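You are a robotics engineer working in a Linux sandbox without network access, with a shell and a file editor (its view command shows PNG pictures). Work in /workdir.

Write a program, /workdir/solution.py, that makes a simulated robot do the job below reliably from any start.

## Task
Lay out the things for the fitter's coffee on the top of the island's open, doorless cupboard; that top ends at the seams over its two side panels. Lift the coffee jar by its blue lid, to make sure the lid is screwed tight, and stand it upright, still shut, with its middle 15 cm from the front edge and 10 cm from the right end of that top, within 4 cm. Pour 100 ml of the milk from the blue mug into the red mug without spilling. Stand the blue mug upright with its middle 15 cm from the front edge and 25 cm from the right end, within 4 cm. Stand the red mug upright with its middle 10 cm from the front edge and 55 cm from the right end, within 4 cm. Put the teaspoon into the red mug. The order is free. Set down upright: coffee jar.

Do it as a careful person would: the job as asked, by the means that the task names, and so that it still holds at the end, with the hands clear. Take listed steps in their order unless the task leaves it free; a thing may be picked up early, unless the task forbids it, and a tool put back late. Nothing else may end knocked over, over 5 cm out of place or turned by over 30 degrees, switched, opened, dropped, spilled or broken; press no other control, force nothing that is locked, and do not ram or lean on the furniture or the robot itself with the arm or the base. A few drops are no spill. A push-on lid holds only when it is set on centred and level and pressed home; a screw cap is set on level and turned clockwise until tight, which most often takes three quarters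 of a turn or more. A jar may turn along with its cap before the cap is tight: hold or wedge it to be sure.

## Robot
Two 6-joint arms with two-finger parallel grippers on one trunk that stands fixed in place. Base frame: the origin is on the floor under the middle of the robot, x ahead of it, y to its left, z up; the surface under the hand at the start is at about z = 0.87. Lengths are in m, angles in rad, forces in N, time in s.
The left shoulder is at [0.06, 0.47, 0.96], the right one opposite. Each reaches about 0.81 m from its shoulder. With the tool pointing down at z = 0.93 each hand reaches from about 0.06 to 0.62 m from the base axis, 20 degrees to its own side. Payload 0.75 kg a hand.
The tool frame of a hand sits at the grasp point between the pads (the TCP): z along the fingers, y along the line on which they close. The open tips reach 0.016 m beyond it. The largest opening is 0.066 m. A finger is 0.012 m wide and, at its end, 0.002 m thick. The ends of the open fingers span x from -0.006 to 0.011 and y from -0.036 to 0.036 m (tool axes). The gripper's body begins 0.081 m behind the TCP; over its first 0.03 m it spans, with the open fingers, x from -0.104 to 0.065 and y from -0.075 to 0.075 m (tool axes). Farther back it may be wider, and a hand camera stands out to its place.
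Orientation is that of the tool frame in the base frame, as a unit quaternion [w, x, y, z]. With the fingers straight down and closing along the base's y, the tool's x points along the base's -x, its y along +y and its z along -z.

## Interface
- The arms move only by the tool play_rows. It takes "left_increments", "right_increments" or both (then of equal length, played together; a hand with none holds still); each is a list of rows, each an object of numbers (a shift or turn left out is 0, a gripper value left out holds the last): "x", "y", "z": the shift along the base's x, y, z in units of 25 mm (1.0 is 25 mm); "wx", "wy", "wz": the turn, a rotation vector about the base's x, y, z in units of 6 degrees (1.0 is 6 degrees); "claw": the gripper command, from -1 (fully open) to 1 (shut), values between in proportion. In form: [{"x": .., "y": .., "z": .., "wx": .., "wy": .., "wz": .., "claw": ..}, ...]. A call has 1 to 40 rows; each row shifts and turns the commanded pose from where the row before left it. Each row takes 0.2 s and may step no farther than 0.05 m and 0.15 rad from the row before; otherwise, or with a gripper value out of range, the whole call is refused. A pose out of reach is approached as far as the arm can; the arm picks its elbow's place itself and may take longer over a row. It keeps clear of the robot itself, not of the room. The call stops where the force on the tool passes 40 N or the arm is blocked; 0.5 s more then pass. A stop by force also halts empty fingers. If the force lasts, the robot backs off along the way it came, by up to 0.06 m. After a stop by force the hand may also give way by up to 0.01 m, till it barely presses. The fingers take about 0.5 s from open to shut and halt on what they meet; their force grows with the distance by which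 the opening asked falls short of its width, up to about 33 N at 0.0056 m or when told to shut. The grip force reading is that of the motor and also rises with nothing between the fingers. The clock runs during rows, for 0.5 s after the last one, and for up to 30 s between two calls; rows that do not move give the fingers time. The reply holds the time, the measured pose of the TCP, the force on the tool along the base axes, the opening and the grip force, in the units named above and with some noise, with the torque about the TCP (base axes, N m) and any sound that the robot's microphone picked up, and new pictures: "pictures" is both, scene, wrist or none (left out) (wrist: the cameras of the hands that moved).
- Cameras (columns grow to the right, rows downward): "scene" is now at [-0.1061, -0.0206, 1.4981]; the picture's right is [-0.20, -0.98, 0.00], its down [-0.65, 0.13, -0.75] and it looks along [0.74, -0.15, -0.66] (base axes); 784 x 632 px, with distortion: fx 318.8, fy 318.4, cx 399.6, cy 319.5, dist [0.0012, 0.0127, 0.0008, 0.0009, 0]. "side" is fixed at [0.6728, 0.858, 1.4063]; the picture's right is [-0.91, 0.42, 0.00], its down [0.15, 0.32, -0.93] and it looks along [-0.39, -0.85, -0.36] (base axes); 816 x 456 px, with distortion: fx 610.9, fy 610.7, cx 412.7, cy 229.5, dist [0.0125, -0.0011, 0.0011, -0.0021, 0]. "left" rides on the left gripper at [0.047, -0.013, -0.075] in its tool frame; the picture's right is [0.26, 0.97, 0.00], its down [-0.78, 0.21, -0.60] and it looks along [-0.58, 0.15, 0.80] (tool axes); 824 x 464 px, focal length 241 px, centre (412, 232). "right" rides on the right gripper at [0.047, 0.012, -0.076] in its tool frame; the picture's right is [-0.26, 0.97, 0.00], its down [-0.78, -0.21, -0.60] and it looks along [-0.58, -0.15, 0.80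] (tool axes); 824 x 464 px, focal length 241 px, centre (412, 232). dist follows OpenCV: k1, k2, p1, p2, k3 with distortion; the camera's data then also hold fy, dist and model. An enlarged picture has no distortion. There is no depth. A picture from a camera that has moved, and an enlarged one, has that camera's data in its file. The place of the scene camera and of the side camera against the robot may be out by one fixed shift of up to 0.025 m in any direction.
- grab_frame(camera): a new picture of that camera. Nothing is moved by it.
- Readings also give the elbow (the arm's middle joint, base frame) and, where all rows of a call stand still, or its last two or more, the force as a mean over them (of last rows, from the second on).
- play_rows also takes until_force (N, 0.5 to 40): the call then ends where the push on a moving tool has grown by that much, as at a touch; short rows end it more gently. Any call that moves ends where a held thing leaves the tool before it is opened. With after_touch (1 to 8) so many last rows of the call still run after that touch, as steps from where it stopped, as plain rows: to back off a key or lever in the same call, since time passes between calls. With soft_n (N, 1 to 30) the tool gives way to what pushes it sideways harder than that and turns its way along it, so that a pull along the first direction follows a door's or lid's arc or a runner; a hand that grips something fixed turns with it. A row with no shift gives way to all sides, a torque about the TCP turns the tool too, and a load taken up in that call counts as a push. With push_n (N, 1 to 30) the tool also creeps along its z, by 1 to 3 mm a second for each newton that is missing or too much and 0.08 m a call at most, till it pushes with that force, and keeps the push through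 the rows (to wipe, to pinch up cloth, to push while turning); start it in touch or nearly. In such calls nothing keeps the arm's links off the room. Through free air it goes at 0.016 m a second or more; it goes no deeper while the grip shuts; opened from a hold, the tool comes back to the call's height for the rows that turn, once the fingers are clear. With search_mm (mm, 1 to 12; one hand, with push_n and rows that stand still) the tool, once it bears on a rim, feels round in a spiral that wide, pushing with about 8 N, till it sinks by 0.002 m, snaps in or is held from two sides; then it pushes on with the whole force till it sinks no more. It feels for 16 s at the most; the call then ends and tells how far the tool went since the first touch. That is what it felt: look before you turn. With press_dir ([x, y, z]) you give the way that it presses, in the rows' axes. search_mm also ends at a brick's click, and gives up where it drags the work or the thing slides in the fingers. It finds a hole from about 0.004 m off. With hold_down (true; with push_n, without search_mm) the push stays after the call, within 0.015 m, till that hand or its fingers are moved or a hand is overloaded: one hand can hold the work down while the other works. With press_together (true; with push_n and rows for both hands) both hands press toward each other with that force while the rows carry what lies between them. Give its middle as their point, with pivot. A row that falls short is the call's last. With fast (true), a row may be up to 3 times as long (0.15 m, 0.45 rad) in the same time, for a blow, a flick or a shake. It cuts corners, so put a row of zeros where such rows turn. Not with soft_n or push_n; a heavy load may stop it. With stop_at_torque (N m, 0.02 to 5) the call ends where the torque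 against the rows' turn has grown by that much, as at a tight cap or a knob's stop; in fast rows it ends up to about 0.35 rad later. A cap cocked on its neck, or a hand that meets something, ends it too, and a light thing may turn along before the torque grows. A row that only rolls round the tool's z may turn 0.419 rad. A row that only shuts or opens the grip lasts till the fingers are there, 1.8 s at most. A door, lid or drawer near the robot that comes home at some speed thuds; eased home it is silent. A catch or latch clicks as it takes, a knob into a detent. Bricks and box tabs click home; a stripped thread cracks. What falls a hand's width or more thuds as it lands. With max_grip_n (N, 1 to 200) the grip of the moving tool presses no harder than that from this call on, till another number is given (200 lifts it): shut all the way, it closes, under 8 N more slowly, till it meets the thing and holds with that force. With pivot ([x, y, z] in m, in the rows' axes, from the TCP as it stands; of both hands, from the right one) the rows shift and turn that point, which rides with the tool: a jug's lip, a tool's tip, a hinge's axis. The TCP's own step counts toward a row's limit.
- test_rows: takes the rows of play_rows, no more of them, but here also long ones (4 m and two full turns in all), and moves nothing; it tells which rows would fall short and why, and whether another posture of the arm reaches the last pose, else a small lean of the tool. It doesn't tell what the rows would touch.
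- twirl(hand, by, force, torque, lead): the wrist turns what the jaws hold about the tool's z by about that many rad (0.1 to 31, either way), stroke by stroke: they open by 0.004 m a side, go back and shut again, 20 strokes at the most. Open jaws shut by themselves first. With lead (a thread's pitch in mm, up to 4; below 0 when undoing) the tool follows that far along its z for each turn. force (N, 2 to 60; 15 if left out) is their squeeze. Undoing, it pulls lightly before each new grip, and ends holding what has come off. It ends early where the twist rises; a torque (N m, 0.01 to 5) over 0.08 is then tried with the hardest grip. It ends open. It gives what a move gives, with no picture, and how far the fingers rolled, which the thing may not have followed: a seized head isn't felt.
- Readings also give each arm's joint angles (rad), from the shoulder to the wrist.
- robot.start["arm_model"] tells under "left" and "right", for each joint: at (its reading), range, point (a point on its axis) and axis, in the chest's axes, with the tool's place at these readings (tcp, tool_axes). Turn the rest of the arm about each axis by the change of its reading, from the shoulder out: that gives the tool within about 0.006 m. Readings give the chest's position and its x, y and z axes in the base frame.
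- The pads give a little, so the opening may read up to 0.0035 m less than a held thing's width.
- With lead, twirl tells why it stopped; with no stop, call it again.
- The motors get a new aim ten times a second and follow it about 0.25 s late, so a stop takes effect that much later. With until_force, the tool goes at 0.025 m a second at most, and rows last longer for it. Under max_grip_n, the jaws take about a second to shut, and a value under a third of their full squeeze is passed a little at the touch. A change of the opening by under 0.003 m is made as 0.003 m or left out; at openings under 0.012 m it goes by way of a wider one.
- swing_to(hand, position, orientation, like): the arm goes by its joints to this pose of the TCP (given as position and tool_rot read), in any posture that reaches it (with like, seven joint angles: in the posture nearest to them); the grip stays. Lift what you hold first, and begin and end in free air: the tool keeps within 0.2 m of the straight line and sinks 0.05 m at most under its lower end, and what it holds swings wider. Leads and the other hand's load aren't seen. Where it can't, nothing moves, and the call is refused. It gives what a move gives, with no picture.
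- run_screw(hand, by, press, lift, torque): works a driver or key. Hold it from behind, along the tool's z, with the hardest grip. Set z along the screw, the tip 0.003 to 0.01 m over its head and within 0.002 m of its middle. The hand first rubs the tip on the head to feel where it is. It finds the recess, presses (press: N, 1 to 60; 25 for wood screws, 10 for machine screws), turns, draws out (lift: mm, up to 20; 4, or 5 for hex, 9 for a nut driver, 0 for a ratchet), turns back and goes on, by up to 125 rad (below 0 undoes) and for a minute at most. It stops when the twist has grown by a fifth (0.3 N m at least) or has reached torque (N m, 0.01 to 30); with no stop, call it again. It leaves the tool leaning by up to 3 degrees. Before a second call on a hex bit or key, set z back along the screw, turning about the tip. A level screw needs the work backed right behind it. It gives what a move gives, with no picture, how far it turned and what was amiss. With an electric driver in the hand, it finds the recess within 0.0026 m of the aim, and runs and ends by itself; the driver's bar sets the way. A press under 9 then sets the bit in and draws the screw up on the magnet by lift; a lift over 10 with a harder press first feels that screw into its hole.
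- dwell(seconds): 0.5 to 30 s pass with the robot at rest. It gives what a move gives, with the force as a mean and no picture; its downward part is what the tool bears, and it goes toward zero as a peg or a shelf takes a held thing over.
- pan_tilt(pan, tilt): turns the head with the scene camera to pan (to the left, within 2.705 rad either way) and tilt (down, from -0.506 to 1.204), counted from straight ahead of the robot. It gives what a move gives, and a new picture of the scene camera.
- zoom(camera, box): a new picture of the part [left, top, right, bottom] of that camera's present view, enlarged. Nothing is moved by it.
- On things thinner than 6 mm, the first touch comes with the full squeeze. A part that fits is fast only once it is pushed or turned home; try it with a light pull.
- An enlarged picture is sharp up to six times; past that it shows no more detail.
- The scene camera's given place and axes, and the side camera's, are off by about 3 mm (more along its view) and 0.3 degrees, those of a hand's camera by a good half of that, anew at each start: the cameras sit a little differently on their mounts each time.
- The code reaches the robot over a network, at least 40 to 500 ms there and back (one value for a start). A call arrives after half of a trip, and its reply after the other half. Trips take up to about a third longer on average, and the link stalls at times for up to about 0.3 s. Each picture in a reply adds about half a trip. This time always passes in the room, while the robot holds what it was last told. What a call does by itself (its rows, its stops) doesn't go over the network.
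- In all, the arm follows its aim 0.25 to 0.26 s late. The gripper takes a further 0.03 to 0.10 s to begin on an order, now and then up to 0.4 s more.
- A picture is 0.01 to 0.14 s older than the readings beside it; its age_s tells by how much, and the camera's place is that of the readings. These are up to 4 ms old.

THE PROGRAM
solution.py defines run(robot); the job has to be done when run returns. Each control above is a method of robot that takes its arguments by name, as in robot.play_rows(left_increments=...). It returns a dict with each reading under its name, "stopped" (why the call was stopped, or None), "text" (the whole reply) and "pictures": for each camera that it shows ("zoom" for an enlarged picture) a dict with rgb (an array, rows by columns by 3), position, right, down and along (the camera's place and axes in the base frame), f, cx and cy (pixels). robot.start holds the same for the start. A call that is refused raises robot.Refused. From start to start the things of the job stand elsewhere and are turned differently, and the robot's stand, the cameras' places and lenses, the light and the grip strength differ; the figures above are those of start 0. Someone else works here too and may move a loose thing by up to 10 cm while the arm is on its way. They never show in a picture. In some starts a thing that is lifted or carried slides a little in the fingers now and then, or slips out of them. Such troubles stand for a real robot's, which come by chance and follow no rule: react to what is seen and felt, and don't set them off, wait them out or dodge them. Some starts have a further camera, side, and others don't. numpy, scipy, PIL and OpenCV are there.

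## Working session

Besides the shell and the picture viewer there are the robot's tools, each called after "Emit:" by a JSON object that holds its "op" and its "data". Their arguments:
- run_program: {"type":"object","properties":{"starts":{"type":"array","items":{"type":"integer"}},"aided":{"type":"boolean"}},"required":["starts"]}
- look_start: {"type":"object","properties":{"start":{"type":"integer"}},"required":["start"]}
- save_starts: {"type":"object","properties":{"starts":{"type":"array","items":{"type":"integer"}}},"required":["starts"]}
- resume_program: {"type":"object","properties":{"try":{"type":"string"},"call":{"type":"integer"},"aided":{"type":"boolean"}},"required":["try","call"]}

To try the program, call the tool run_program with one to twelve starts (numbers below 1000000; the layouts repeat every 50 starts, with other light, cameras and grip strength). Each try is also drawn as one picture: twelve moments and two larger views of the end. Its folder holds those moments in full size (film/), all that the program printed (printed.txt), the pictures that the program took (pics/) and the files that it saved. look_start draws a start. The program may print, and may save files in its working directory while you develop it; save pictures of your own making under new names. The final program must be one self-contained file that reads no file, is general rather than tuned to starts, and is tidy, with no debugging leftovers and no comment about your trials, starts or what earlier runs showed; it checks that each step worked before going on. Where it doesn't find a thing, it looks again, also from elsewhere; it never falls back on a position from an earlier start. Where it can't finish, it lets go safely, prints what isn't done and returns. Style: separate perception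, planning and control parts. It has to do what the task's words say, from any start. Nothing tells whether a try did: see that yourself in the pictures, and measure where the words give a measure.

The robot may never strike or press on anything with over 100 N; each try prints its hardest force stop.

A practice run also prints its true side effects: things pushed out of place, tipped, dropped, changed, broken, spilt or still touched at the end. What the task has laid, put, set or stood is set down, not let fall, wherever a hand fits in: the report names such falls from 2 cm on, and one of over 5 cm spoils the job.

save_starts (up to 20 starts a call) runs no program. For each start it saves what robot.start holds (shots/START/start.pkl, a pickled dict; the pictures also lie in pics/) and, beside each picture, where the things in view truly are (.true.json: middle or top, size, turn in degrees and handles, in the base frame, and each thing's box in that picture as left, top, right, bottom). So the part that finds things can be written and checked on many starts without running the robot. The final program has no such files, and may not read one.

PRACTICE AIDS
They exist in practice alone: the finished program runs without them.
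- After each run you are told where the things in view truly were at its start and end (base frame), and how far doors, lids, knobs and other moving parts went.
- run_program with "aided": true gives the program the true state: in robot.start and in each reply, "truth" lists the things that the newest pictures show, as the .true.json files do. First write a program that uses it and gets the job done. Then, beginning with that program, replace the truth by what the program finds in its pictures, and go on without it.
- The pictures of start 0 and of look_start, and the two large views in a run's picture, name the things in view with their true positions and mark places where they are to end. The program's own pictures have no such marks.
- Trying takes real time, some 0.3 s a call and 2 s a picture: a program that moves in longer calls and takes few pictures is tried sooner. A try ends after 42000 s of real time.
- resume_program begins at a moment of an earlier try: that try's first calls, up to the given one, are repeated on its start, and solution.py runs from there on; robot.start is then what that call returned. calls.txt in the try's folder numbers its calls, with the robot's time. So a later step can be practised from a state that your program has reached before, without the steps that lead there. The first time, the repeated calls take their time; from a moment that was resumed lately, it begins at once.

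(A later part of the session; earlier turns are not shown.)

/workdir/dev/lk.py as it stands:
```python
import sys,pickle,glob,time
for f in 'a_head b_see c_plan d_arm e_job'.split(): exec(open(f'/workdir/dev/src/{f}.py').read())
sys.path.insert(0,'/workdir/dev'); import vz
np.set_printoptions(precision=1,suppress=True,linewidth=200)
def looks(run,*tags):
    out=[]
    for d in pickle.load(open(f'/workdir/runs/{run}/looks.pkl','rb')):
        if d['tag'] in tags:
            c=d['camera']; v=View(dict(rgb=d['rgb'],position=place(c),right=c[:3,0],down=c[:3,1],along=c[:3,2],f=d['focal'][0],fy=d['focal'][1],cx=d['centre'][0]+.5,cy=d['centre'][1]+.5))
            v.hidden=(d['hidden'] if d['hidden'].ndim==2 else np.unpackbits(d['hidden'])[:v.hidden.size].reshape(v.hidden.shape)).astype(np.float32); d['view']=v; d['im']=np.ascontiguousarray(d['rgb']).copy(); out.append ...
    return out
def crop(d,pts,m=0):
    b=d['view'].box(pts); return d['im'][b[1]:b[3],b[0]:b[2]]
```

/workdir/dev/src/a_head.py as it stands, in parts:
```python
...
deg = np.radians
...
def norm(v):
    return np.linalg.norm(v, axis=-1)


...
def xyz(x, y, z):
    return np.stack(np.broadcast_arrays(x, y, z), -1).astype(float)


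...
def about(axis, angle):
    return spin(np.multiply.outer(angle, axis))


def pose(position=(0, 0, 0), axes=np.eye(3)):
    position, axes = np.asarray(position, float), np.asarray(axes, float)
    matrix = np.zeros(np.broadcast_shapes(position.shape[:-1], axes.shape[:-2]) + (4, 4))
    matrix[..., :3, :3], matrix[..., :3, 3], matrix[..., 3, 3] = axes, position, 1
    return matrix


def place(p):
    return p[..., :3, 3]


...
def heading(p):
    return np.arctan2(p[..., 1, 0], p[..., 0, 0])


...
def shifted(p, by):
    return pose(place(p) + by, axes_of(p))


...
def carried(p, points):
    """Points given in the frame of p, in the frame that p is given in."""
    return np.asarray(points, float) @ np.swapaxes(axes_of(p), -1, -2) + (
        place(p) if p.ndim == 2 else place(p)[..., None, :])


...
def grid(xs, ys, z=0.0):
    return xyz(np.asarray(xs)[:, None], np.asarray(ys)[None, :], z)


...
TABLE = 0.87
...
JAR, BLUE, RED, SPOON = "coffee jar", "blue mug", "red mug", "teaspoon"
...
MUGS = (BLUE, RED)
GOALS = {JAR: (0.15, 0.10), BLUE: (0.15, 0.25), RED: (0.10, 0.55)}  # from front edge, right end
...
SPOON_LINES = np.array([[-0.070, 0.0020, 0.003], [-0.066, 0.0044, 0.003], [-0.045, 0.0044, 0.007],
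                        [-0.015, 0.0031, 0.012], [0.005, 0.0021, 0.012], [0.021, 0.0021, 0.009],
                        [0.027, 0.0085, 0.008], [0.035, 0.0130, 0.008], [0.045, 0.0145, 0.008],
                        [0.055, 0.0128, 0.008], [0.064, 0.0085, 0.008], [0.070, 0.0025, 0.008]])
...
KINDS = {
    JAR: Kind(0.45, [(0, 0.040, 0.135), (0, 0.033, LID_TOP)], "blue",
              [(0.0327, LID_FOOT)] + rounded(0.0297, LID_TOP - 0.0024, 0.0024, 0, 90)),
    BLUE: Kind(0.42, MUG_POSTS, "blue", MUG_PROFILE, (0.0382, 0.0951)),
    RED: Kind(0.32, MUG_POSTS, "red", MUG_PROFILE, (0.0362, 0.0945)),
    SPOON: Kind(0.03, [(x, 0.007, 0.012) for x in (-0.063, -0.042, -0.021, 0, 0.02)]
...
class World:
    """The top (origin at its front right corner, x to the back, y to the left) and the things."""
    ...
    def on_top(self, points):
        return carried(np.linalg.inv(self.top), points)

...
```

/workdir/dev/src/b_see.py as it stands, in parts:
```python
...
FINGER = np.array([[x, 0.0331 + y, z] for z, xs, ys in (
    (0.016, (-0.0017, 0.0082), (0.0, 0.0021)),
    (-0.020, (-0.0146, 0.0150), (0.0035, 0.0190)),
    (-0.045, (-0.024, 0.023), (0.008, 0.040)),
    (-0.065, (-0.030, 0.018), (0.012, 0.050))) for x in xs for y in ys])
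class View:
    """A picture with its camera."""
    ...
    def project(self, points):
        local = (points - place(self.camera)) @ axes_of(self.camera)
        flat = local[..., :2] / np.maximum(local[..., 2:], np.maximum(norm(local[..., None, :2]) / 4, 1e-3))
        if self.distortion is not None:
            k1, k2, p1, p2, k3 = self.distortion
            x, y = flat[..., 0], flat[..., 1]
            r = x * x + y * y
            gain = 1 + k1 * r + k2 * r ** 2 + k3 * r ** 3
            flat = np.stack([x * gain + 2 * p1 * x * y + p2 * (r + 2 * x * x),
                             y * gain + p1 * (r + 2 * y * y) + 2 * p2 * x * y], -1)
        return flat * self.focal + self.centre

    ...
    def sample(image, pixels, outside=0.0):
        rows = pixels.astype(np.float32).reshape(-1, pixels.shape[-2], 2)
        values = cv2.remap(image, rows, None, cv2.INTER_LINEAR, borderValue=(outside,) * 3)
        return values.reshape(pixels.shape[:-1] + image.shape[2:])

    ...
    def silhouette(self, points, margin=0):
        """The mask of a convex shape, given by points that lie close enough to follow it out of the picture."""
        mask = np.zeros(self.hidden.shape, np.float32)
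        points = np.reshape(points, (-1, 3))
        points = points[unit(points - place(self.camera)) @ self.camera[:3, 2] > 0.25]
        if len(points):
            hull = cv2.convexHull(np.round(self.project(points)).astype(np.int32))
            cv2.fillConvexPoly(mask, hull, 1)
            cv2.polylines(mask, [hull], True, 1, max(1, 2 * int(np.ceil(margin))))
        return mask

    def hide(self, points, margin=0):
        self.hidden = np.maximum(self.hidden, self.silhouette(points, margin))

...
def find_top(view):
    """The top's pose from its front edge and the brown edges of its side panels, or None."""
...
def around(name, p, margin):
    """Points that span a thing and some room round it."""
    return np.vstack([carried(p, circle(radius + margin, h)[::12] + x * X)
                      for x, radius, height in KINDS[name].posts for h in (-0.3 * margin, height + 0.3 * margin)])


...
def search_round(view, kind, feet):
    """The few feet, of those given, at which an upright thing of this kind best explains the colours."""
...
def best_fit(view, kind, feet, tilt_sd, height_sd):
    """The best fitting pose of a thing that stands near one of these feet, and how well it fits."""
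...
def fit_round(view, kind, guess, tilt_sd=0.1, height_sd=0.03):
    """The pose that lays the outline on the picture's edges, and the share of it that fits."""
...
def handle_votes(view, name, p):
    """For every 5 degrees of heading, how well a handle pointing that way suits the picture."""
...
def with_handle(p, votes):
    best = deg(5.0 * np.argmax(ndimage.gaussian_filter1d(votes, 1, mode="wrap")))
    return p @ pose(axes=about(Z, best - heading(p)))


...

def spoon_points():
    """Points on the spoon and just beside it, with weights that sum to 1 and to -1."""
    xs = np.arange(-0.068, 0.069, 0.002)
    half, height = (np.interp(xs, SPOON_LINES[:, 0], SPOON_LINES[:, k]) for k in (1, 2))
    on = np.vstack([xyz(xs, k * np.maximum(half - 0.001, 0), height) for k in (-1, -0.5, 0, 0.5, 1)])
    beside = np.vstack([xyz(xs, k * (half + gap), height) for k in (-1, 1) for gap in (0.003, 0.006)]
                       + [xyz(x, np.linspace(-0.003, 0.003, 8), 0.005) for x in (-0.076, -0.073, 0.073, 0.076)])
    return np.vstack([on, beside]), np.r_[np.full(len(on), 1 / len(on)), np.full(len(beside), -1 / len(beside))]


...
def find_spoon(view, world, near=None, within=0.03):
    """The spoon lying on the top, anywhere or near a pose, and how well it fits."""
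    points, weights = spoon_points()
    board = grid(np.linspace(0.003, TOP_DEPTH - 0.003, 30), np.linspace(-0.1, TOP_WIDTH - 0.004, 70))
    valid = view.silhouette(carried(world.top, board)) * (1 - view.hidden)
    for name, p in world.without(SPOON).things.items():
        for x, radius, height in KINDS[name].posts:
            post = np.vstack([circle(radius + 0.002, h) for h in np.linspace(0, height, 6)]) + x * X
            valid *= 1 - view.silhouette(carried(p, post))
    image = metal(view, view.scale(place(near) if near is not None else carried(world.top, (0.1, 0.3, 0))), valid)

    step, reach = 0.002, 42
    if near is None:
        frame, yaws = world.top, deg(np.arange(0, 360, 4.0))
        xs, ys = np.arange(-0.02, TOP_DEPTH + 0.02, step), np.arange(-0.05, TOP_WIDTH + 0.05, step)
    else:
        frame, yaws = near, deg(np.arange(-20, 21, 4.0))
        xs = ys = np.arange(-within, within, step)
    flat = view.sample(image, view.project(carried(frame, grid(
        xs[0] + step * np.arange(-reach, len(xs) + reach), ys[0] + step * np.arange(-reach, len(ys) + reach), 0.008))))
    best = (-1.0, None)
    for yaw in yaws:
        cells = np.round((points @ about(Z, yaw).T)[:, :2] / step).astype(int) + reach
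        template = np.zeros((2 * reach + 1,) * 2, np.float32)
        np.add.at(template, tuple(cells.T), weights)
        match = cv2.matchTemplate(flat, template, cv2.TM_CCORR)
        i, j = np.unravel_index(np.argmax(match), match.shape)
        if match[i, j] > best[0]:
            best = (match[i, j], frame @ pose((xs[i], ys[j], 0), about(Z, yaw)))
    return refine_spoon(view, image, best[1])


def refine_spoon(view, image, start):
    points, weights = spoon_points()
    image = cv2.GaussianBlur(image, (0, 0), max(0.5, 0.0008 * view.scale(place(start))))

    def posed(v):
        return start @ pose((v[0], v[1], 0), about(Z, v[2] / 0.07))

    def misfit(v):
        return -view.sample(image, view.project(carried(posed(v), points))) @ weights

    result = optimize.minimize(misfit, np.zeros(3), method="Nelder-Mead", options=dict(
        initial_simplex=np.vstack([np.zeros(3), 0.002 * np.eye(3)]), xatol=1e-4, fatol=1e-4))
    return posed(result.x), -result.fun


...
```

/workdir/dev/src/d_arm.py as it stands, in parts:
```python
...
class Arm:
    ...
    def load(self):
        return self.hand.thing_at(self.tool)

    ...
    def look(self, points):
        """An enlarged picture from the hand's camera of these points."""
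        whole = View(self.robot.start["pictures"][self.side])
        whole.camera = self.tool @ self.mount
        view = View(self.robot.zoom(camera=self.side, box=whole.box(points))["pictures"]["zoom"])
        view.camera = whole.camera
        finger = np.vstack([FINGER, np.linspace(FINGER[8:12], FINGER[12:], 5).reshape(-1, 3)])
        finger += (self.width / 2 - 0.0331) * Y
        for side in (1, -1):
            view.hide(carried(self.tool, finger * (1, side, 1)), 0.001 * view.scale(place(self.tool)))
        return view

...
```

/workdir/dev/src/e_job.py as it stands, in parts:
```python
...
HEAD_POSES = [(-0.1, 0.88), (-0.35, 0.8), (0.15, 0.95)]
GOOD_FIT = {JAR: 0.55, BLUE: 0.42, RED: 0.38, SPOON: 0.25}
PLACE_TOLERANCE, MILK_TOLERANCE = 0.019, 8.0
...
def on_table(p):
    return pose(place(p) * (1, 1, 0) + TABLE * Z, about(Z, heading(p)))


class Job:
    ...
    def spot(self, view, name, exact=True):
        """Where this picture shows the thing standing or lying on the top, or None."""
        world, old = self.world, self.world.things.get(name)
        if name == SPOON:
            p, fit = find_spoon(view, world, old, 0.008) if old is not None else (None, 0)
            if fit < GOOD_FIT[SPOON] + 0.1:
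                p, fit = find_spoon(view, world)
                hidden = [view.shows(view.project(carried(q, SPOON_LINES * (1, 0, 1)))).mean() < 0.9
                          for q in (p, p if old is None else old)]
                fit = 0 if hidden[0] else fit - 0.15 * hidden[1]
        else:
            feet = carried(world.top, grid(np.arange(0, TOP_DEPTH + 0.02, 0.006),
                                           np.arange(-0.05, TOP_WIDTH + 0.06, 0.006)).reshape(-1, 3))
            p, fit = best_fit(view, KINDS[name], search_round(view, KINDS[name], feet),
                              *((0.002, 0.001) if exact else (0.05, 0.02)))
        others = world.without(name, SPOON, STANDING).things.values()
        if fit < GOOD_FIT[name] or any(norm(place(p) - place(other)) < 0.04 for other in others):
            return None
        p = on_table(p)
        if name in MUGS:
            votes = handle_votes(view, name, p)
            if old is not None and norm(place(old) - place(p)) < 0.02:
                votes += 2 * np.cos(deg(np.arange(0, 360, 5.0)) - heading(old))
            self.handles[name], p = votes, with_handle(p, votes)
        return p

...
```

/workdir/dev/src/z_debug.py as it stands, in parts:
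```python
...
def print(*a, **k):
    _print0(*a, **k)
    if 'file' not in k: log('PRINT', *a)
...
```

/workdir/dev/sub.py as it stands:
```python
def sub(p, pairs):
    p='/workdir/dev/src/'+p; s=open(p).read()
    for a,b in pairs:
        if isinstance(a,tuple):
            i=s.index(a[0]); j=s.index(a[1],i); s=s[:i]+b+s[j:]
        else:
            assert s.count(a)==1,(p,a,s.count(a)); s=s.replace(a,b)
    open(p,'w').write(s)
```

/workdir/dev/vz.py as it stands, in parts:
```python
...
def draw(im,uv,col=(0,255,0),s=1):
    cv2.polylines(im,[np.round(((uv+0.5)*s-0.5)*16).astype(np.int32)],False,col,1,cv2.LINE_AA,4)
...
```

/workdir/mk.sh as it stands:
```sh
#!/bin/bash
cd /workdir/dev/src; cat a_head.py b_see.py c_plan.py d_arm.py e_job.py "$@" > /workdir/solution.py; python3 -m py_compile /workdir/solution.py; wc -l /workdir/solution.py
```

View /workdir/v.png

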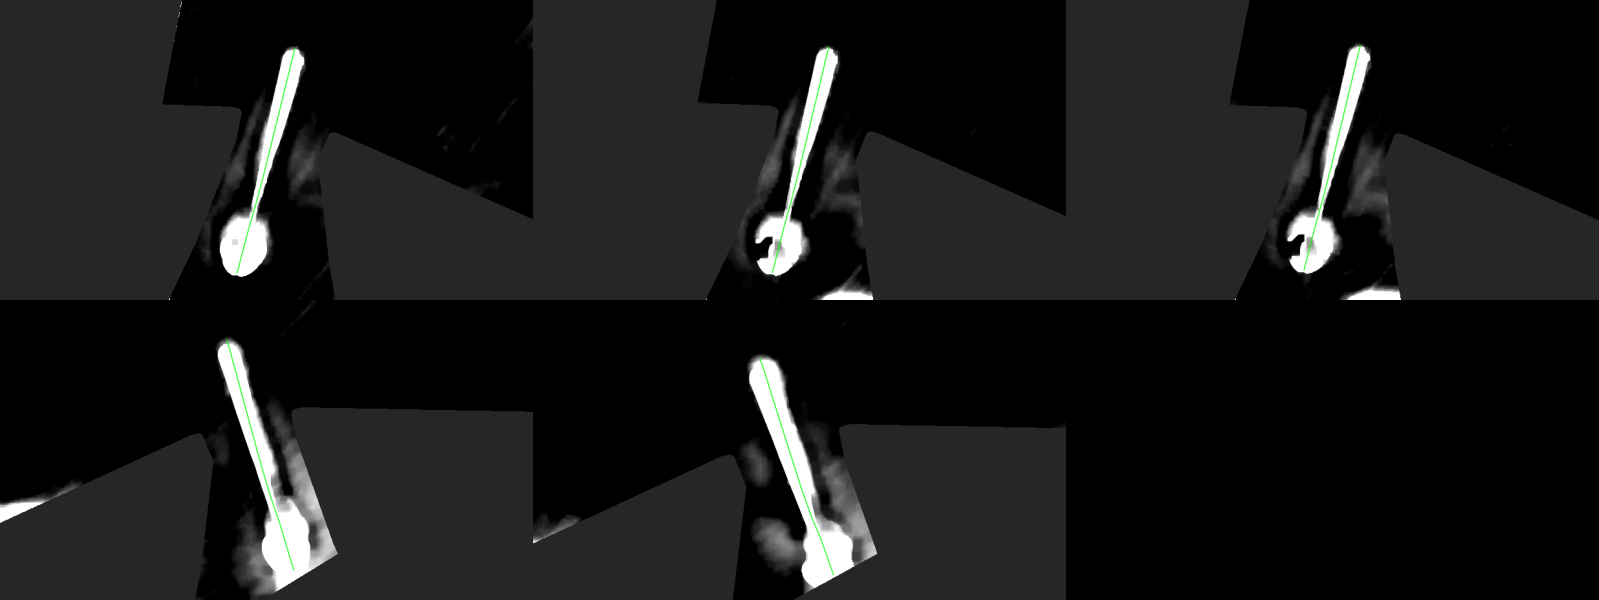

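```bash
cd /workdir; cat > /tmp/e.py <<'E'
exec(open('/workdir/dev/sub.py').read())
sub('b_see.py',[
("np.maximum(norm(local[..., None, :2]) / 4, 1e-3))","np.maximum(norm(local[..., None, :2]) / 7, 1e-3))"),
("            r = x * x + y * y\n","            r = np.minimum(x * x + y * y, 4)\n"),
("@ self.camera[:3, 2] > 0.25]","@ self.camera[:3, 2] > 0.15]"),
])
sub('d_arm.py',[
("        finger = np.vstack([FINGER, np.linspace(FINGER[8:12], FINGER[12:], 5).reshape(-1, 3)])\n        finger += (self.width / 2 - 0.0331) * Y\n","        finger = FINGER + (self.width / 2 - 0.0331) * Y\n"),
])
E
python3 /tmp/e.py && ./mk.sh z_debug.py
cat > /tmp/v.py <<'E'
exec(open('/workdir/dev/lk.py').read())
ims=[]; m0=metal
def metal(*a):
    r=m0(*a); ims.append(np.dstack([(r*255).astype(np.uint8)]*3)); return r
for pic,top,things in ((pickle.load(open('/workdir/runs/010_start0/data.pkl','rb'))['over'],pose((.27,-.458,.87)),((.206,.203),(.195,.545),(.206,.402))),(vz.load('/workdir/runs/017_start0/pics/006_zoom'),pose((.27,-.458,.87)),((.206,.203),(.195,.545),(.206,.402)))):
    v=View(pic); v.camera=shifted(v.camera,-0.003*Z); w=World(top,{n:top@pose(t+(0,)) for n,t in zip((JAR,BLUE,RED),things)})
    p,f=find_spoon(v,w); print(w.on_top(place(p))*1e3,f); vz.draw(ims[-1],v.project(carried(p,SPOON_LINES*(1,0,1)))); ims.append(v.rgb.astype(np.uint8))
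vz.grid([i[130:480] for i in ims],2,'/workdir/v.png')
E
python3 /tmp/v.py
```

```text
1996 /workdir/solution.py
[263.3 280.5   0. ] 0.3936146844249566
[263. 280.   0.] 0.3908164888943624
```

View /workdir/v.png

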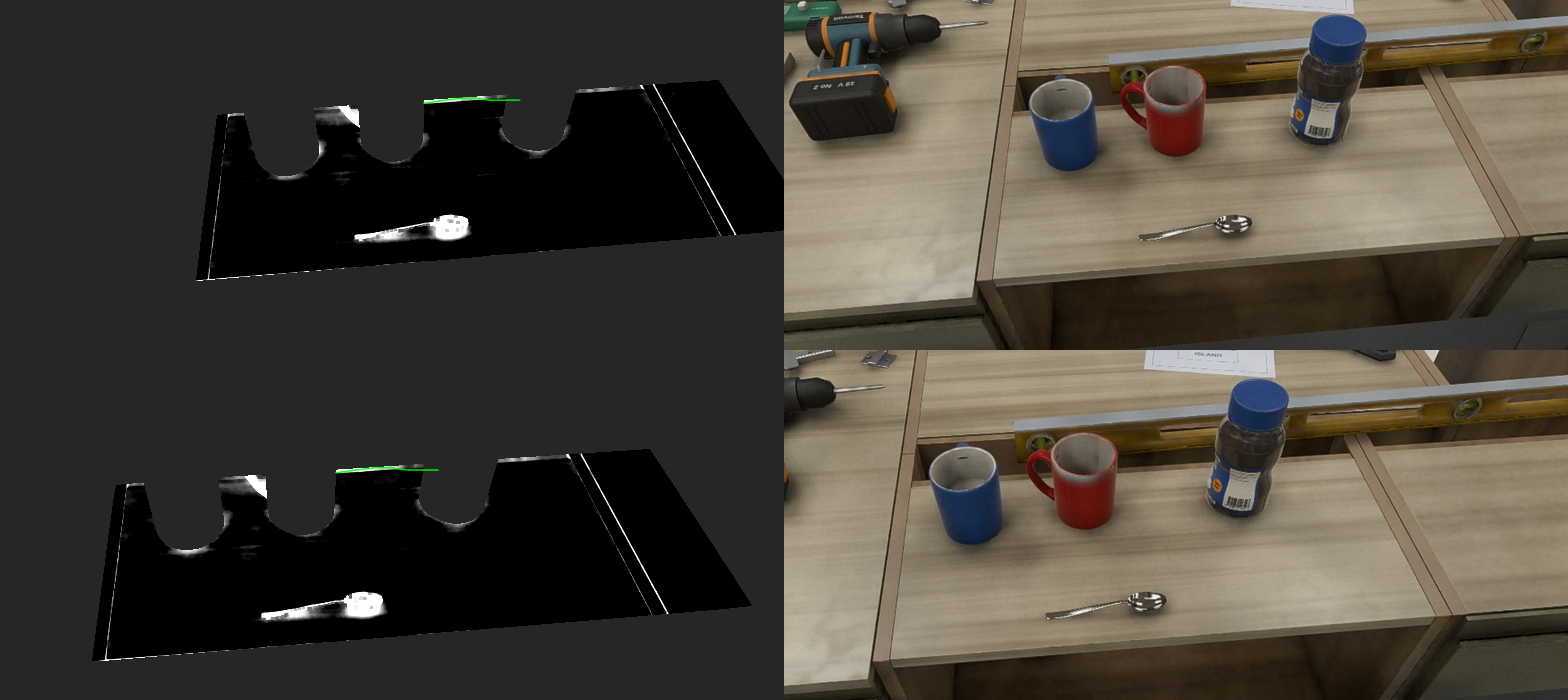

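```bash
cd /workdir; cat > /tmp/e.py <<'E'
exec(open('/workdir/dev/sub.py').read())
sub('b_see.py',[
(("def spoon_points():","def metal("),'''def spoon_part(first, last):
    """Points on a stretch of the spoon and just beside it, with weights that sum to 1 and to -1."""
    xs = np.arange(first, last, 0.002)
    half, height = (np.interp(xs, SPOON_LINES[:, 0], SPOON_LINES[:, k]) for k in (1, 2))
    end = SPOON_LINES[-1, 0] * np.sign(first)
    on = np.vstack([xyz(xs, k * np.maximum(half - 0.001, 0), height) for k in (-1, -0.5, 0, 0.5, 1)])
    beside = np.vstack([xyz(xs, k * (half + gap), height) for k in (-1, 1) for gap in (0.003, 0.006)]
                       + [xyz(k * end, np.linspace(-0.003, 0.003, 8), 0.005) for k in (1.04, 1.08)])
    return np.vstack([on, beside]), np.r_[np.full(len(on), 1 / len(on)), np.full(len(beside), -1 / len(beside))]


SPOON_PARTS = (spoon_part(-0.068, 0.023), spoon_part(0.026, 0.069))


def both(handle, bowl):
    """A match that is good only if both parts match."""
    return np.sqrt(np.maximum(handle, 0) * np.maximum(bowl, 0))


'''),
("    points, weights = spoon_points()\n    board","    board"),
("TOP_DEPTH - 0.003, 30)","TOP_DEPTH - 0.01, 30)"),
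(("    best = (-1.0, None)\n","        i, j = np.unravel"),'''
    def part_match(yaw, points, weights):
        cells = np.round((points @ about(Z, yaw).T)[:, :2] / step).astype(int) + reach
        template = np.zeros((2 * reach + 1,) * 2, np.float32)
        np.add.at(template, tuple(cells.T), weights)
        return cv2.matchTemplate(flat, template, cv2.TM_CCORR)

    best = (-1.0, None)
    for yaw in yaws:
        match = both(*(part_match(yaw, *part) for part in SPOON_PARTS))
'''),
("    points, weights = spoon_points()\n    image = cv2","    image = cv2"),
("        return -view.sample(image, view.project(carried(posed(v), points))) @ weights\n","        return -both(*(view.sample(image, view.project(carried(posed(v), points))) @ weights\n                       for points, weights in SPOON_PARTS))\n"),
])
E
python3 /tmp/e.py && ./mk.sh z_debug.py
cat > dev/t_spoon.py <<'E'
exec(open('/workdir/dev/lk.py').read())
import json,re
def test(tag,pic):
    v=View(pic); feet=grid(np.arange(0.15,0.68,0.007),np.arange(-0.55,0.42,0.007),TABLE).reshape(-1,3)
    f={n:best_fit(v,KINDS[n],search_round(v,KINDS[n],feet),0.002,0.03) for n in GOALS}
    good=[place(p)[2]-TABLE for p,q in f.values() if q>0.6]; v.camera=shifted(v.camera,-(np.median(good) if good else 0)*Z); w=World(find_top(v))
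    if w.top is None: return print(tag,'no top',end='; ')
    for n,(p,q) in f.items():
        if q>0.4:
            p=on_table(fit_round(v,KINDS[n],on_table(p),.002,.001)[0]); w.things[n]=with_handle(p,handle_votes(v,n,p)) if n in MUGS else p
    t=time.time(); p,q=find_spoon(v,w); t=time.time()-t; v.hide(around(SPOON,p,0.012)); p2,q2=find_spoon(v,w)
    print(tag,(w.on_top(place(p))[:2]*1e3).astype(int),f'{q:.2f}/{q2:.2f} {t:.1f}s',end='; ',flush=True)
for s in (0,1,5,6,7,9): test(f'o{s}',pickle.load(open(f'/workdir/runs/010_start{s}/data.pkl','rb'))['over'])
for r in ('017_start0','017_start3','017_start4','017_start6','014_start2'):
    fs=sorted(glob.glob(f'/workdir/runs/{r}/pics/*zoom.png'))
    if fs: test(r,vz.load(fs[0][:-4]))
for s in range(20): test(f's{s}',pickle.load(open(f'/workdir/shots/{s}/start.pkl','rb'))['pictures']['scene'])
E
python3 dev/t_spoon.py
```

```text
2008 /workdir/solution.py
o0 [ 42 391] 0.46/0.15 1.5s; o1 [ 61 324] 0.80/0.16 1.0s; o5 [ 43 230] 0.72/0.21 1.7s; o6 [ 76 307] 0.80/0.23 1.1s; o7 [ 65 268] 0.46/0.17 1.2s; o9 [ 37 303] 0.59/0.33 1.0s; 017_start0 [ 43 391] 0.47/0.16 2.0s; 017_start3 [ 89 284] 0.62/0.19 2.4s; 017_start4 [ 97 252] 0.67/0.21 2.0s; 017_start6 [ 76 313] 0.78/0.15 1.7s; s0 [ 42 391] 0.40/0.07 2.4s; s1 [ 63 324] 0.79/0.10 3.4s; s2 [ 77 282] 0.80/0.13 3.7s; s3 [ 90 284] 0.56/0.14 3.2s; s4 [ 97 252] 0.64/0.17 2.5s; s5 [ 43 232] 0.69/0.09 2.1s; s6 [ 78 314] 0.76/0.13 3.1s; s7 [ 67 271] 0.37/0.25 3.1s; s8 [ 61 303] 0.57/0.16 3.1s; s9 [ 37 312] 0.57/0.11 3.0s; s10 [ 36 175] 0.44/0.09 3.4s; s11 [ 37 305] 0.65/0.09 3.0s; s12 [ 98 250] 0.38/0.06 2.2s; s13 [ 55 218] 0.65/0.09 2.6s; s14 [ 76 271] 0.61/0.10 2.6s; s15 [ 40 229] 0.47/0.09 2.8s; s16 [ 48 248] 0.64/0.18 2.6s; s17 [ 24 294] 0.53/0.12 2.1s; s18 [ 21 364] 0.50/0.14 2.1s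; s19 [ 55 353] 0.67/0.09 2.3s; 
```

```bash
cd /workdir; cat > /tmp/e.py <<'E'
exec(open('/workdir/dev/sub.py').read())
sub('b_see.py',[
(("def both(handle, bowl):","def metal("),'''def together(matches):
    """A match that is good only if every part matches."""
    return np.prod(np.maximum(matches, 0), 0) ** (1 / len(matches))


'''),
("    step, reach = 0.002, 42\n","    step, reach, parts = 0.002, 42, SPOON_PARTS\n"),
("        xs = ys = np.arange(-within, within, step)\n","        xs = ys = np.arange(-within, within, step)\n        parts = [part for part in parts if view.sample(valid, view.project(carried(near, part[0]))).mean() > 0.6] or parts\n"),
("both(*(part_match(yaw, *part) for part in SPOON_PARTS))","together([part_match(yaw, *part) for part in parts])"),
("refine_spoon(view, image, best[1])","refine_spoon(view, image, parts, best[1])"),
("def refine_spoon(view, image, start):","def refine_spoon(view, image, parts, start):"),
(("        return -both(*(view","    result = optimize"),"        return -together([view.sample(image, view.project(carried(posed(v), points))) @ weights\n                          for points, weights in parts])\n\n"),
])
sub('e_job.py',[("SPOON: 0.25}","SPOON: 0.28}"),("GOOD_FIT[SPOON] + 0.1:","GOOD_FIT[SPOON] + 0.05:")])
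E
python3 /tmp/e.py && ./mk.sh z_debug.py
cat > /tmp/v.py <<'E'
exec(open('/workdir/dev/lk.py').read())
top=pose((0.2772,-0.3676,0.87),about(Z,deg(.5))); g=pose(carried(top,(.059,.364,0)),about(Z,deg(-81)))
for k,d in enumerate(looks('017_start4','trouble')[:2]+looks('017_start6','trouble')[1:5]):
    v=d['view']
    if k==2: top=pose((.196,-.454,.87)); g=pose(carried(top,(.075,.309,0)),about(Z,deg(149)))
    p,f=find_spoon(v,World(top),g,0.012); print((place(p)-place(g))*1e3,np.degrees(heading(p)),f)
E
python3 /tmp/v.py; cat dev/t_plan.py | head -50
```

```text
2009 /workdir/solution.py
[0.6 0.9 0. ] -80.5743439030094 0.8097394352942545
[0.  1.5 0. ] -80.53524551406032 0.7897128042003021
[-4.3  9.3  0. ] 148.10647657944665 0.5484961611178898
[-6.3  5.3  0. ] 146.22409324919386 0.5915561752071778
[-6.3  5.   0. ] 147.58598563657836 0.563546955324912
[-1.6  1.6  0. ] 147.88391753879236 0.5995311177984947
import sys,pickle,json,time,glob
for f in ('a_head','b_see','c_plan'): exec(open(f'dev/src/{f}.py').read())
np.set_printoptions(precision=3,suppress=True,linewidth=200)
def mx(t):
    y=np.radians(t['yaw']); return np.array(t['centre'])-0.019*np.array([np.cos(y),np.sin(y),0])
def P(p,yaw): return pose((p[0],p[1],TABLE),about(Z,deg(yaw)))
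def world_of(s):
    J=[]
    for f in glob.glob(f'shots/{s}/pics/*.true.json'):
        j=json.load(open(f)); J+=j if isinstance(j,list) else j['things']
    tr={t['name']:t for t in J}; mugs=sorted({tuple(t['centre']):t for t in J if t['name']=='mug'}.values(),key=lambda t:-mx(t)[1])
    top=np.array([t for t in J if 'cupboard' in t['name']][0]['top'])
    return World(pose(top-[0.142,0.326,0]),{JAR:P(tr[JAR]['centre'],0),BLUE:P(mx(mugs[0]),mugs[0]['yaw']),RED:P(mx(mugs[1]),mugs[1]['yaw']),SPOON:P(tr[SPOON]['centre'],tr[SPOON]['yaw'])})
def lean(h): return int(round(np.degrees(np.arccos(-h.grip[2,2]))))
def simulate(w,verbose=False):
    L,R=Limb('left'),Limb('right'); limbs=[L,R]; log=[]; tmax=0
    steps=[(JAR,lambda w:put_at_goal(JAR,w),R,()),(RED,lambda w:put_at_goal(RED,w),L,()),(BLUE,lambda w:Pour(deg(40)),L,(RED,)),(SPOON,lambda w:Dip(),L,(RED,)),(BLUE,lambda w:put_at_goal(BLUE,w),R,())]
    done=set()
    for rnd in range(2):
      for k,(name,errand,taker,fixed) in enumerate(steps):
        for attempt in range(7):
            if k in done or (k in(0,1,4) and w.miss(name)<0.02): break
            t=time.time(); p=plan_step(limbs,name,errand,w,fixed); tmax=max(tmax,time.time()-t)
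            if p is None: log.append(f'FAIL{k}'); break
            n=p.hand.name; tag=f"{p.hand.limb.side[0].upper()}{n[0] if n!=SPOON else 's'}{lean(p.hand) or ''}"
            if isinstance(p.errand,Put): w.things[n]=p.end; log.append(tag+('*' if n in GOALS and w.miss(n)<0.02 else ''))
            elif isinstance(p.errand,Dip): del w.things[SPOON]; done.add(k); log.append(tag+f'dip{np.degrees(p.end[1]):.0f}')
            else:
                done.add(k); t=time.time(); dip=SPOON in w.things and plan_take(limbs,SPOON,Dip(),w.without(BLUE)); start=p.carry[-1]
                q=plan_errand([(0,p.hand,start)],put_anywhere(BLUE,w,place(start),R,keep_clear=room_needed(dip,w) if dip else None),w,ROOMY); tmax=max(tmax,time.time()-t)
                log.append(tag+f'pour{np.degrees(p.end):.0f}'+('' if q else 'FAILput'))
                if q: w.things[BLUE]=q.end
    return ' '.join(log)+f' | {tmax:.1f}s'
if __name__=='__main__':
    for s in map(int,sys.argv[1:]):
        w=world_of(s%20); rng=np.random.default_rng(s)
        if s>=20:
            for n in w.things:
                for k in range(200):
                    p=pose(place(w.things[n])+np.r_[rng.uniform(-0.07,0.07,2),0],about(Z,rng.uniform(0,7)))
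                    if len(put_among(n,p[None],np.zeros(1),w).ends): w.things[n]=p; break
        pickle.dump(w.__dict__,open(f'/tmp/w{s}.pkl','wb')); print(s,place(w.top)[:2],simulate(w),flush=True)
```

```bash
cd /workdir; (timeout 500 python3 dev/t_plan.py 0 1 2 3 4 5 6 7 8 9 > /tmp/p1.txt 2>&1 &  timeout 500 python3 dev/t_plan.py 10 11 12 13 14 15 16 17 18 19 > /tmp/p2.txt 2>&1; wait); cat /tmp/p1.txt /tmp/p2.txt
```

```text
0 [ 0.258 -0.451] Rc9* Rr28* Lbpour70 Rs15 Rsdip74 Rr28 Lb Rb* Rr28* | 5.6s
1 [ 0.208 -0.401] Rc9* Lr10* Lbpour70 Rsdip74 Rb28* | 0.4s
2 [ 0.258 -0.401] Rc9* Lb Lr10* Lbpour70 Rsdip74 Rb35* | 1.8s
3 [ 0.308 -0.351] Rc20* Lr10* Lb10pour70 Ls15dip74 Rb35* | 0.4s
4 [ 0.258 -0.351] Rc9* Lb Lr* Lbpour70 FAIL3 Rc9 Rs Rb10* Rc9* Rc9 Rs15 Ls15dip74 | 13.7s
5 [ 0.258 -0.401] Rc9* Lb Lr* Lbpour70 Rsdip74 Lb10 Rb* | 1.8s
6 [ 0.208 -0.451] Rc9* Lb Lr10* Lbpour70 Rsdip74 Rb* | 2.0s
7 [ 0.308 -0.401] Rc32* Lr35* Lb10pour70 Rsdip81 Lb35 Rb* | 0.4s
8 [ 0.258 -0.351] Rc32* Lb Lr10* Lbpour70 Rs15 Rs30 Ls30dip74 Rb20* | 1.6s
9 [ 0.208 -0.451] Rc9* Lr20* Lbpour70 Ls15dip74 Rb28* | 0.3s
10 [ 0.258 -0.451] Rc9* Lb Lr35* Lbpour70 Rsdip74 Lb20 Rb* | 1.2s
11 [ 0.258 -0.401] Rc9* Lr20* Lbpour70 Ls15dip74 Rb20* | 0.3s
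12 [ 0.258 -0.401] Rc9* Lr10* Lbpour70 Rs15 Lb Rsdip74 Lb Rb* | 2.5s
13 [ 0.208 -0.451] Rc9* Lb Lr* Lbpour70 Rs30 Rc9 Rs15dip81 Rb* Rc9* | 3.0s
14 [ 0.258 -0.351] Rc20* Lb Lr* Lbpour70 Ls15dip74 Lb10 Rb* | 1.5s
15 [ 0.258 -0.351] Rc9* Lr20* Lbpour70 Ls15dip74 Rb28* | 0.3s
16 [ 0.258 -0.451] Rc9* Lb Rr28* Lb10pour70 Rsdip74 Rb28* | 0.9s
17 [ 0.308 -0.401] Rc20* Lr28* Lb10pour70 Rsdip74 Rb35* | 0.3s
18 [ 0.308 -0.351] Rc32* Lb Lr* Lbpour70 Lsdip74 Lb20 Rb10* | 1.4s
19 [ 0.258 -0.451] Rc9* Lb Lr20* Lbpour70 Rsdip74 Lb20 Rb* | 1.8s
```

Emit:
{"op": "run_program", "data": {"starts": [4,6,7,8], "aided": true}}

```text
start 4: the program ran to its end; ended at 532 s after 268 calls; force stops 0; side effects: none; picture: runs/019_start4/film.png
truly, at the start (base frame, m): coffee jar middle [0.498, -0.249, 0.951], turned -80.0 degrees; island open cupboard top top [0.4, -0.025, 0.87], turned -90.0 degrees; mug middle [0.445, 0.214, 0.917], turned 9.0 degrees; mug middle [0.378, 0.104, 0.917], turned -179.0 degrees; teaspoon middle [0.359, -0.1, 0.877], turned 124.0 degrees; lid middle [0.498, -0.249, 1.023], turned -80.0 degrees
truly, at the end (base frame, m): coffee jar middle [0.411, -0.252, 0.951], turned -80.0 degrees; island open cupboard top top [0.4, -0.025, 0.87], turned -90.0 degrees; mug middle [0.42, -0.112, 0.917], turned -46.0 degrees; mug middle [0.354, 0.2, 0.917], turned 165.0 degrees; teaspoon middle [0.389, 0.2, 0.938], turned -166.0 degrees; lid middle [0.411, -0.252, 1.023], turned -80.0 degrees; tool battery middle [0.536, 0.498, 0.908], turned -86.0 degrees; battery two release catch middle [0.542, 0.441, 0.908], turned to -0.0 degrees (shut 0.0, open 12.0); long spirit level middle [0.599, -0.461, 0.898], turned 92.0 degrees
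truly, parts that move: battery two release catch turns from 0 (shut) to 12 (open) degrees: -0 at the start, -0 to -0 on the way, -0 at the end; cordless drill trigger slides from 0 (shut) to 9 (open) mm: -0 at the start, -0 to -0 on the way, -0 at the end; cordless drill chuck turns from 0 (shut) to 360 (open) degrees: -0 at the start, -0 to -0 on the way, -0 at the end
The coffee things are laid out.

start 6: the program ran to its end; ended at 344 s after 188 calls; force stops 0; side effects: none; picture: runs/019_start6/film.png
truly, at the start (base frame, m): coffee jar middle [0.396, -0.246, 0.951], turned -166.0 degrees; island open cupboard top top [0.35, -0.125, 0.87], turned -90.0 degrees; mug middle [0.36, 0.079, 0.917], turned -1.0 degrees; mug middle [0.352, -0.03, 0.917], turned 180.0 degrees; teaspoon middle [0.291, -0.138, 0.877], turned 151.0 degrees; lid middle [0.396, -0.246, 1.023], turned -166.0 degrees; tool battery middle [0.486, 0.398, 0.908], turned -86.0 degrees; last cleat screw middle [0.52, 0.59, 0.926], slid to 0.0 (shut 0.0, open 0.018); battery two release catch middle [0.492, 0.341, 0.908], turned to -0.0 degrees (shut 0.0, open 12.0); middle cleat screw middle [0.52, 0.71, 0.926], slid to 0.0 (shut 0.0, open 0.018); cordless drill middle [0.602, 0.419, 0.903], turned -86.0 degrees; cordless drill trigger middle [0.614, 0.391, 0.902], slid to -0.0 (shut 0.0, open 0.009); cleat panel middle [0.56, 0.71, 0.889], turned -90.0 degrees
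truly, at the end (base frame, m): coffee jar middle [0.361, -0.351, 0.951], turned -175.0 degrees; island open cupboard top top [0.35, -0.125, 0.87], turned -90.0 degrees; mug middle [0.371, -0.201, 0.917], turned 12.0 degrees; mug middle [0.307, 0.102, 0.917], turned 150.0 degrees; teaspoon middle [0.334, 0.105, 0.938], turned -150.0 degrees; lid middle [0.361, -0.351, 1.023], turned -175.0 degrees; tool battery middle [0.486, 0.398, 0.908], turned -86.0 degrees; last cleat screw middle [0.52, 0.59, 0.926], slid to 0.0 (shut 0.0, open 0.018); battery two release catch middle [0.492, 0.341, 0.908], turned to -0.0 degrees (shut 0.0, open 12.0); long spirit level middle [0.549, -0.561, 0.898], turned 92.0 degrees; middle cleat screw middle [0.52, 0.71, 0.926], slid to 0.0 (shut 0.0, open 0.018); cordless drill middle [0.602, 0.419, 0.903], turned -86.0 degrees; cleat panel middle [0.56, 0.71, 0.889], turned -90.0 degrees; cordless drill trigger middle [0.614, 0.391, 0.902], slid to -0.0 (shut 0.0, open 0.009)
truly, parts that move: last cleat screw slides from 0 (shut) to 18 (open) mm: 0 at the start, 0 to 0 on the way, 0 at the end; battery two release catch turns from 0 (shut) to 12 (open) degrees: -0 at the start, -0 to -0 on the way, -0 at the end; middle cleat screw slides from 0 (shut) to 18 (open) mm: 0 at the start, 0 to 0 on the way, 0 at the end; cordless drill trigger slides from 0 (shut) to 9 (open) mm: -0 at the start, -0 to -0 on the way, -0 at the end; cordless drill chuck turns from 0 (shut) to 360 (open) degrees: -0 at the start, -0 to -0 on the way, -0 at the end
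While standing the red mug in its place: something was moved.
The coffee things are laid out.

start 7: the program ran to its end; ended at 392 s after 234 calls; force stops 2, the hardest at 40 N; side effects: none; picture: runs/019_start7/film.png
truly, at the start (base frame, m): coffee jar middle [0.537, -0.135, 0.951], turned 133.0 degrees; island open cupboard top top [0.45, -0.075, 0.87], turned -90.0 degrees; mug middle [0.507, 0.162, 0.917], turned 106.0 degrees; mug middle [0.51, 0.012, 0.917], turned 129.0 degrees; teaspoon middle [0.377, -0.134, 0.877], turned 92.0 degrees; lid middle [0.537, -0.135, 1.023], turned 132.0 degrees
truly, at the end (base frame, m): coffee jar middle [0.456, -0.299, 0.951], turned 138.0 degrees; island open cupboard top top [0.45, -0.075, 0.87], turned -90.0 degrees; mug middle [0.46, -0.145, 0.917], turned 93.0 degrees; mug middle [0.409, 0.157, 0.917], turned 102.0 degrees; teaspoon middle [0.424, 0.151, 0.938], turned -136.0 degrees; lid middle [0.456, -0.299, 1.023], turned 138.0 degrees; tool battery middle [0.586, 0.448, 0.908], turned -86.0 degrees; battery two release catch middle [0.592, 0.391, 0.908], turned to -0.0 degrees (shut 0.0, open 12.0); last cleat screw middle [0.62, 0.64, 0.926], slid to 0.0 (shut 0.0, open 0.018)
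truly, parts that move: battery two release catch turns from 0 (shut) to 12 (open) degrees: -0 at the start, -0 to -0 on the way, -0 at the end; last cleat screw slides from 0 (shut) to 18 (open) mm: 0 at the start, 0 to 0 on the way, 0 at the end; cordless drill trigger slides from 0 (shut) to 9 (open) mm: -0 at the start, -0 to -0 on the way, -0 at the end; cordless drill chuck turns from 0 (shut) to 360 (open) degrees: -0 at the start, -0 to -0 on the way, -0 at the end
While lifting the jar and standing it in its place: the right arm stopped: stopped in row 3 (right hand): the force on the tool passed its limit at 40 N (the readings are from after the stop); the commanded pose is now the measured one.
While standing the red mug in its place: the left arm stopped: stopped in row 4 (left hand): the force on the tool passed its limit at 40 N (the readings are from after the stop); the commanded pose is now the measured one.
While putting the spoon into the red mug: the teaspoon is not where it was seen.
The coffee things are laid out.

start 8: the program ran to its end; ended at 379 s after 215 calls; force stops 1, the hardest at 40 N; side effects: none; picture: runs/019_start8/film.png
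truly, at the start (base frame, m): coffee jar middle [0.485, -0.068, 0.951], turned -24.0 degrees; island open cupboard top top [0.4, -0.025, 0.87], turned -90.0 degrees; mug middle [0.428, 0.191, 0.917], turned 76.0 degrees; mug middle [0.472, 0.049, 0.917], turned 7.0 degrees; teaspoon middle [0.322, -0.048, 0.877], turned 124.0 degrees; lid middle [0.485, -0.068, 1.023], turned -24.0 degrees; long spirit level middle [0.599, -0.461, 0.898], turned 92.0 degrees
truly, at the end (base frame, m): coffee jar middle [0.414, -0.25, 0.951], turned -40.0 degrees; island open cupboard top top [0.4, -0.025, 0.87], turned -90.0 degrees; mug middle [0.402, -0.112, 0.917], turned -111.0 degrees; mug middle [0.366, 0.204, 0.917], turned 55.0 degrees; teaspoon middle [0.368, 0.207, 0.941], turned -133.0 degrees; lid middle [0.414, -0.25, 1.023], turned -40.0 degrees; tool battery middle [0.536, 0.498, 0.908], turned -86.0 degrees; battery two release catch middle [0.542, 0.441, 0.908], turned to -0.0 degrees (shut 0.0, open 12.0); last cleat screw middle [0.57, 0.69, 0.926], slid to 0.0 (shut 0.0, open 0.018); long spirit level middle [0.599, -0.461, 0.898], turned 92.0 degrees
truly, parts that move: battery two release catch turns from 0 (shut) to 12 (open) degrees: -0 at the start, -0 to -0 on the way, -0 at the end; last cleat screw slides from 0 (shut) to 18 (open) mm: 0 at the start, 0 to 0 on the way, 0 at the end; cordless drill chuck turns from 0 (shut) to 360 (open) degrees: -0 at the start, -0 to -0 on the way, -0 at the end; cordless drill trigger slides from 0 (shut) to 9 (open) mm: -0 at the start, -0 to -0 on the way, -0 at the end; cordless drill direction switch slides from 0 (shut) to 14 (open) mm: 0 at the start, 0 to 0 on the way, 0 at the end
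While standing the blue mug in its place: the right arm stopped: stopped in row 4 (right hand): the force on the tool passed its limit at 40 N (the readings are from after the stop); the commanded pose is now the measured one.
The coffee things are laid out.
```

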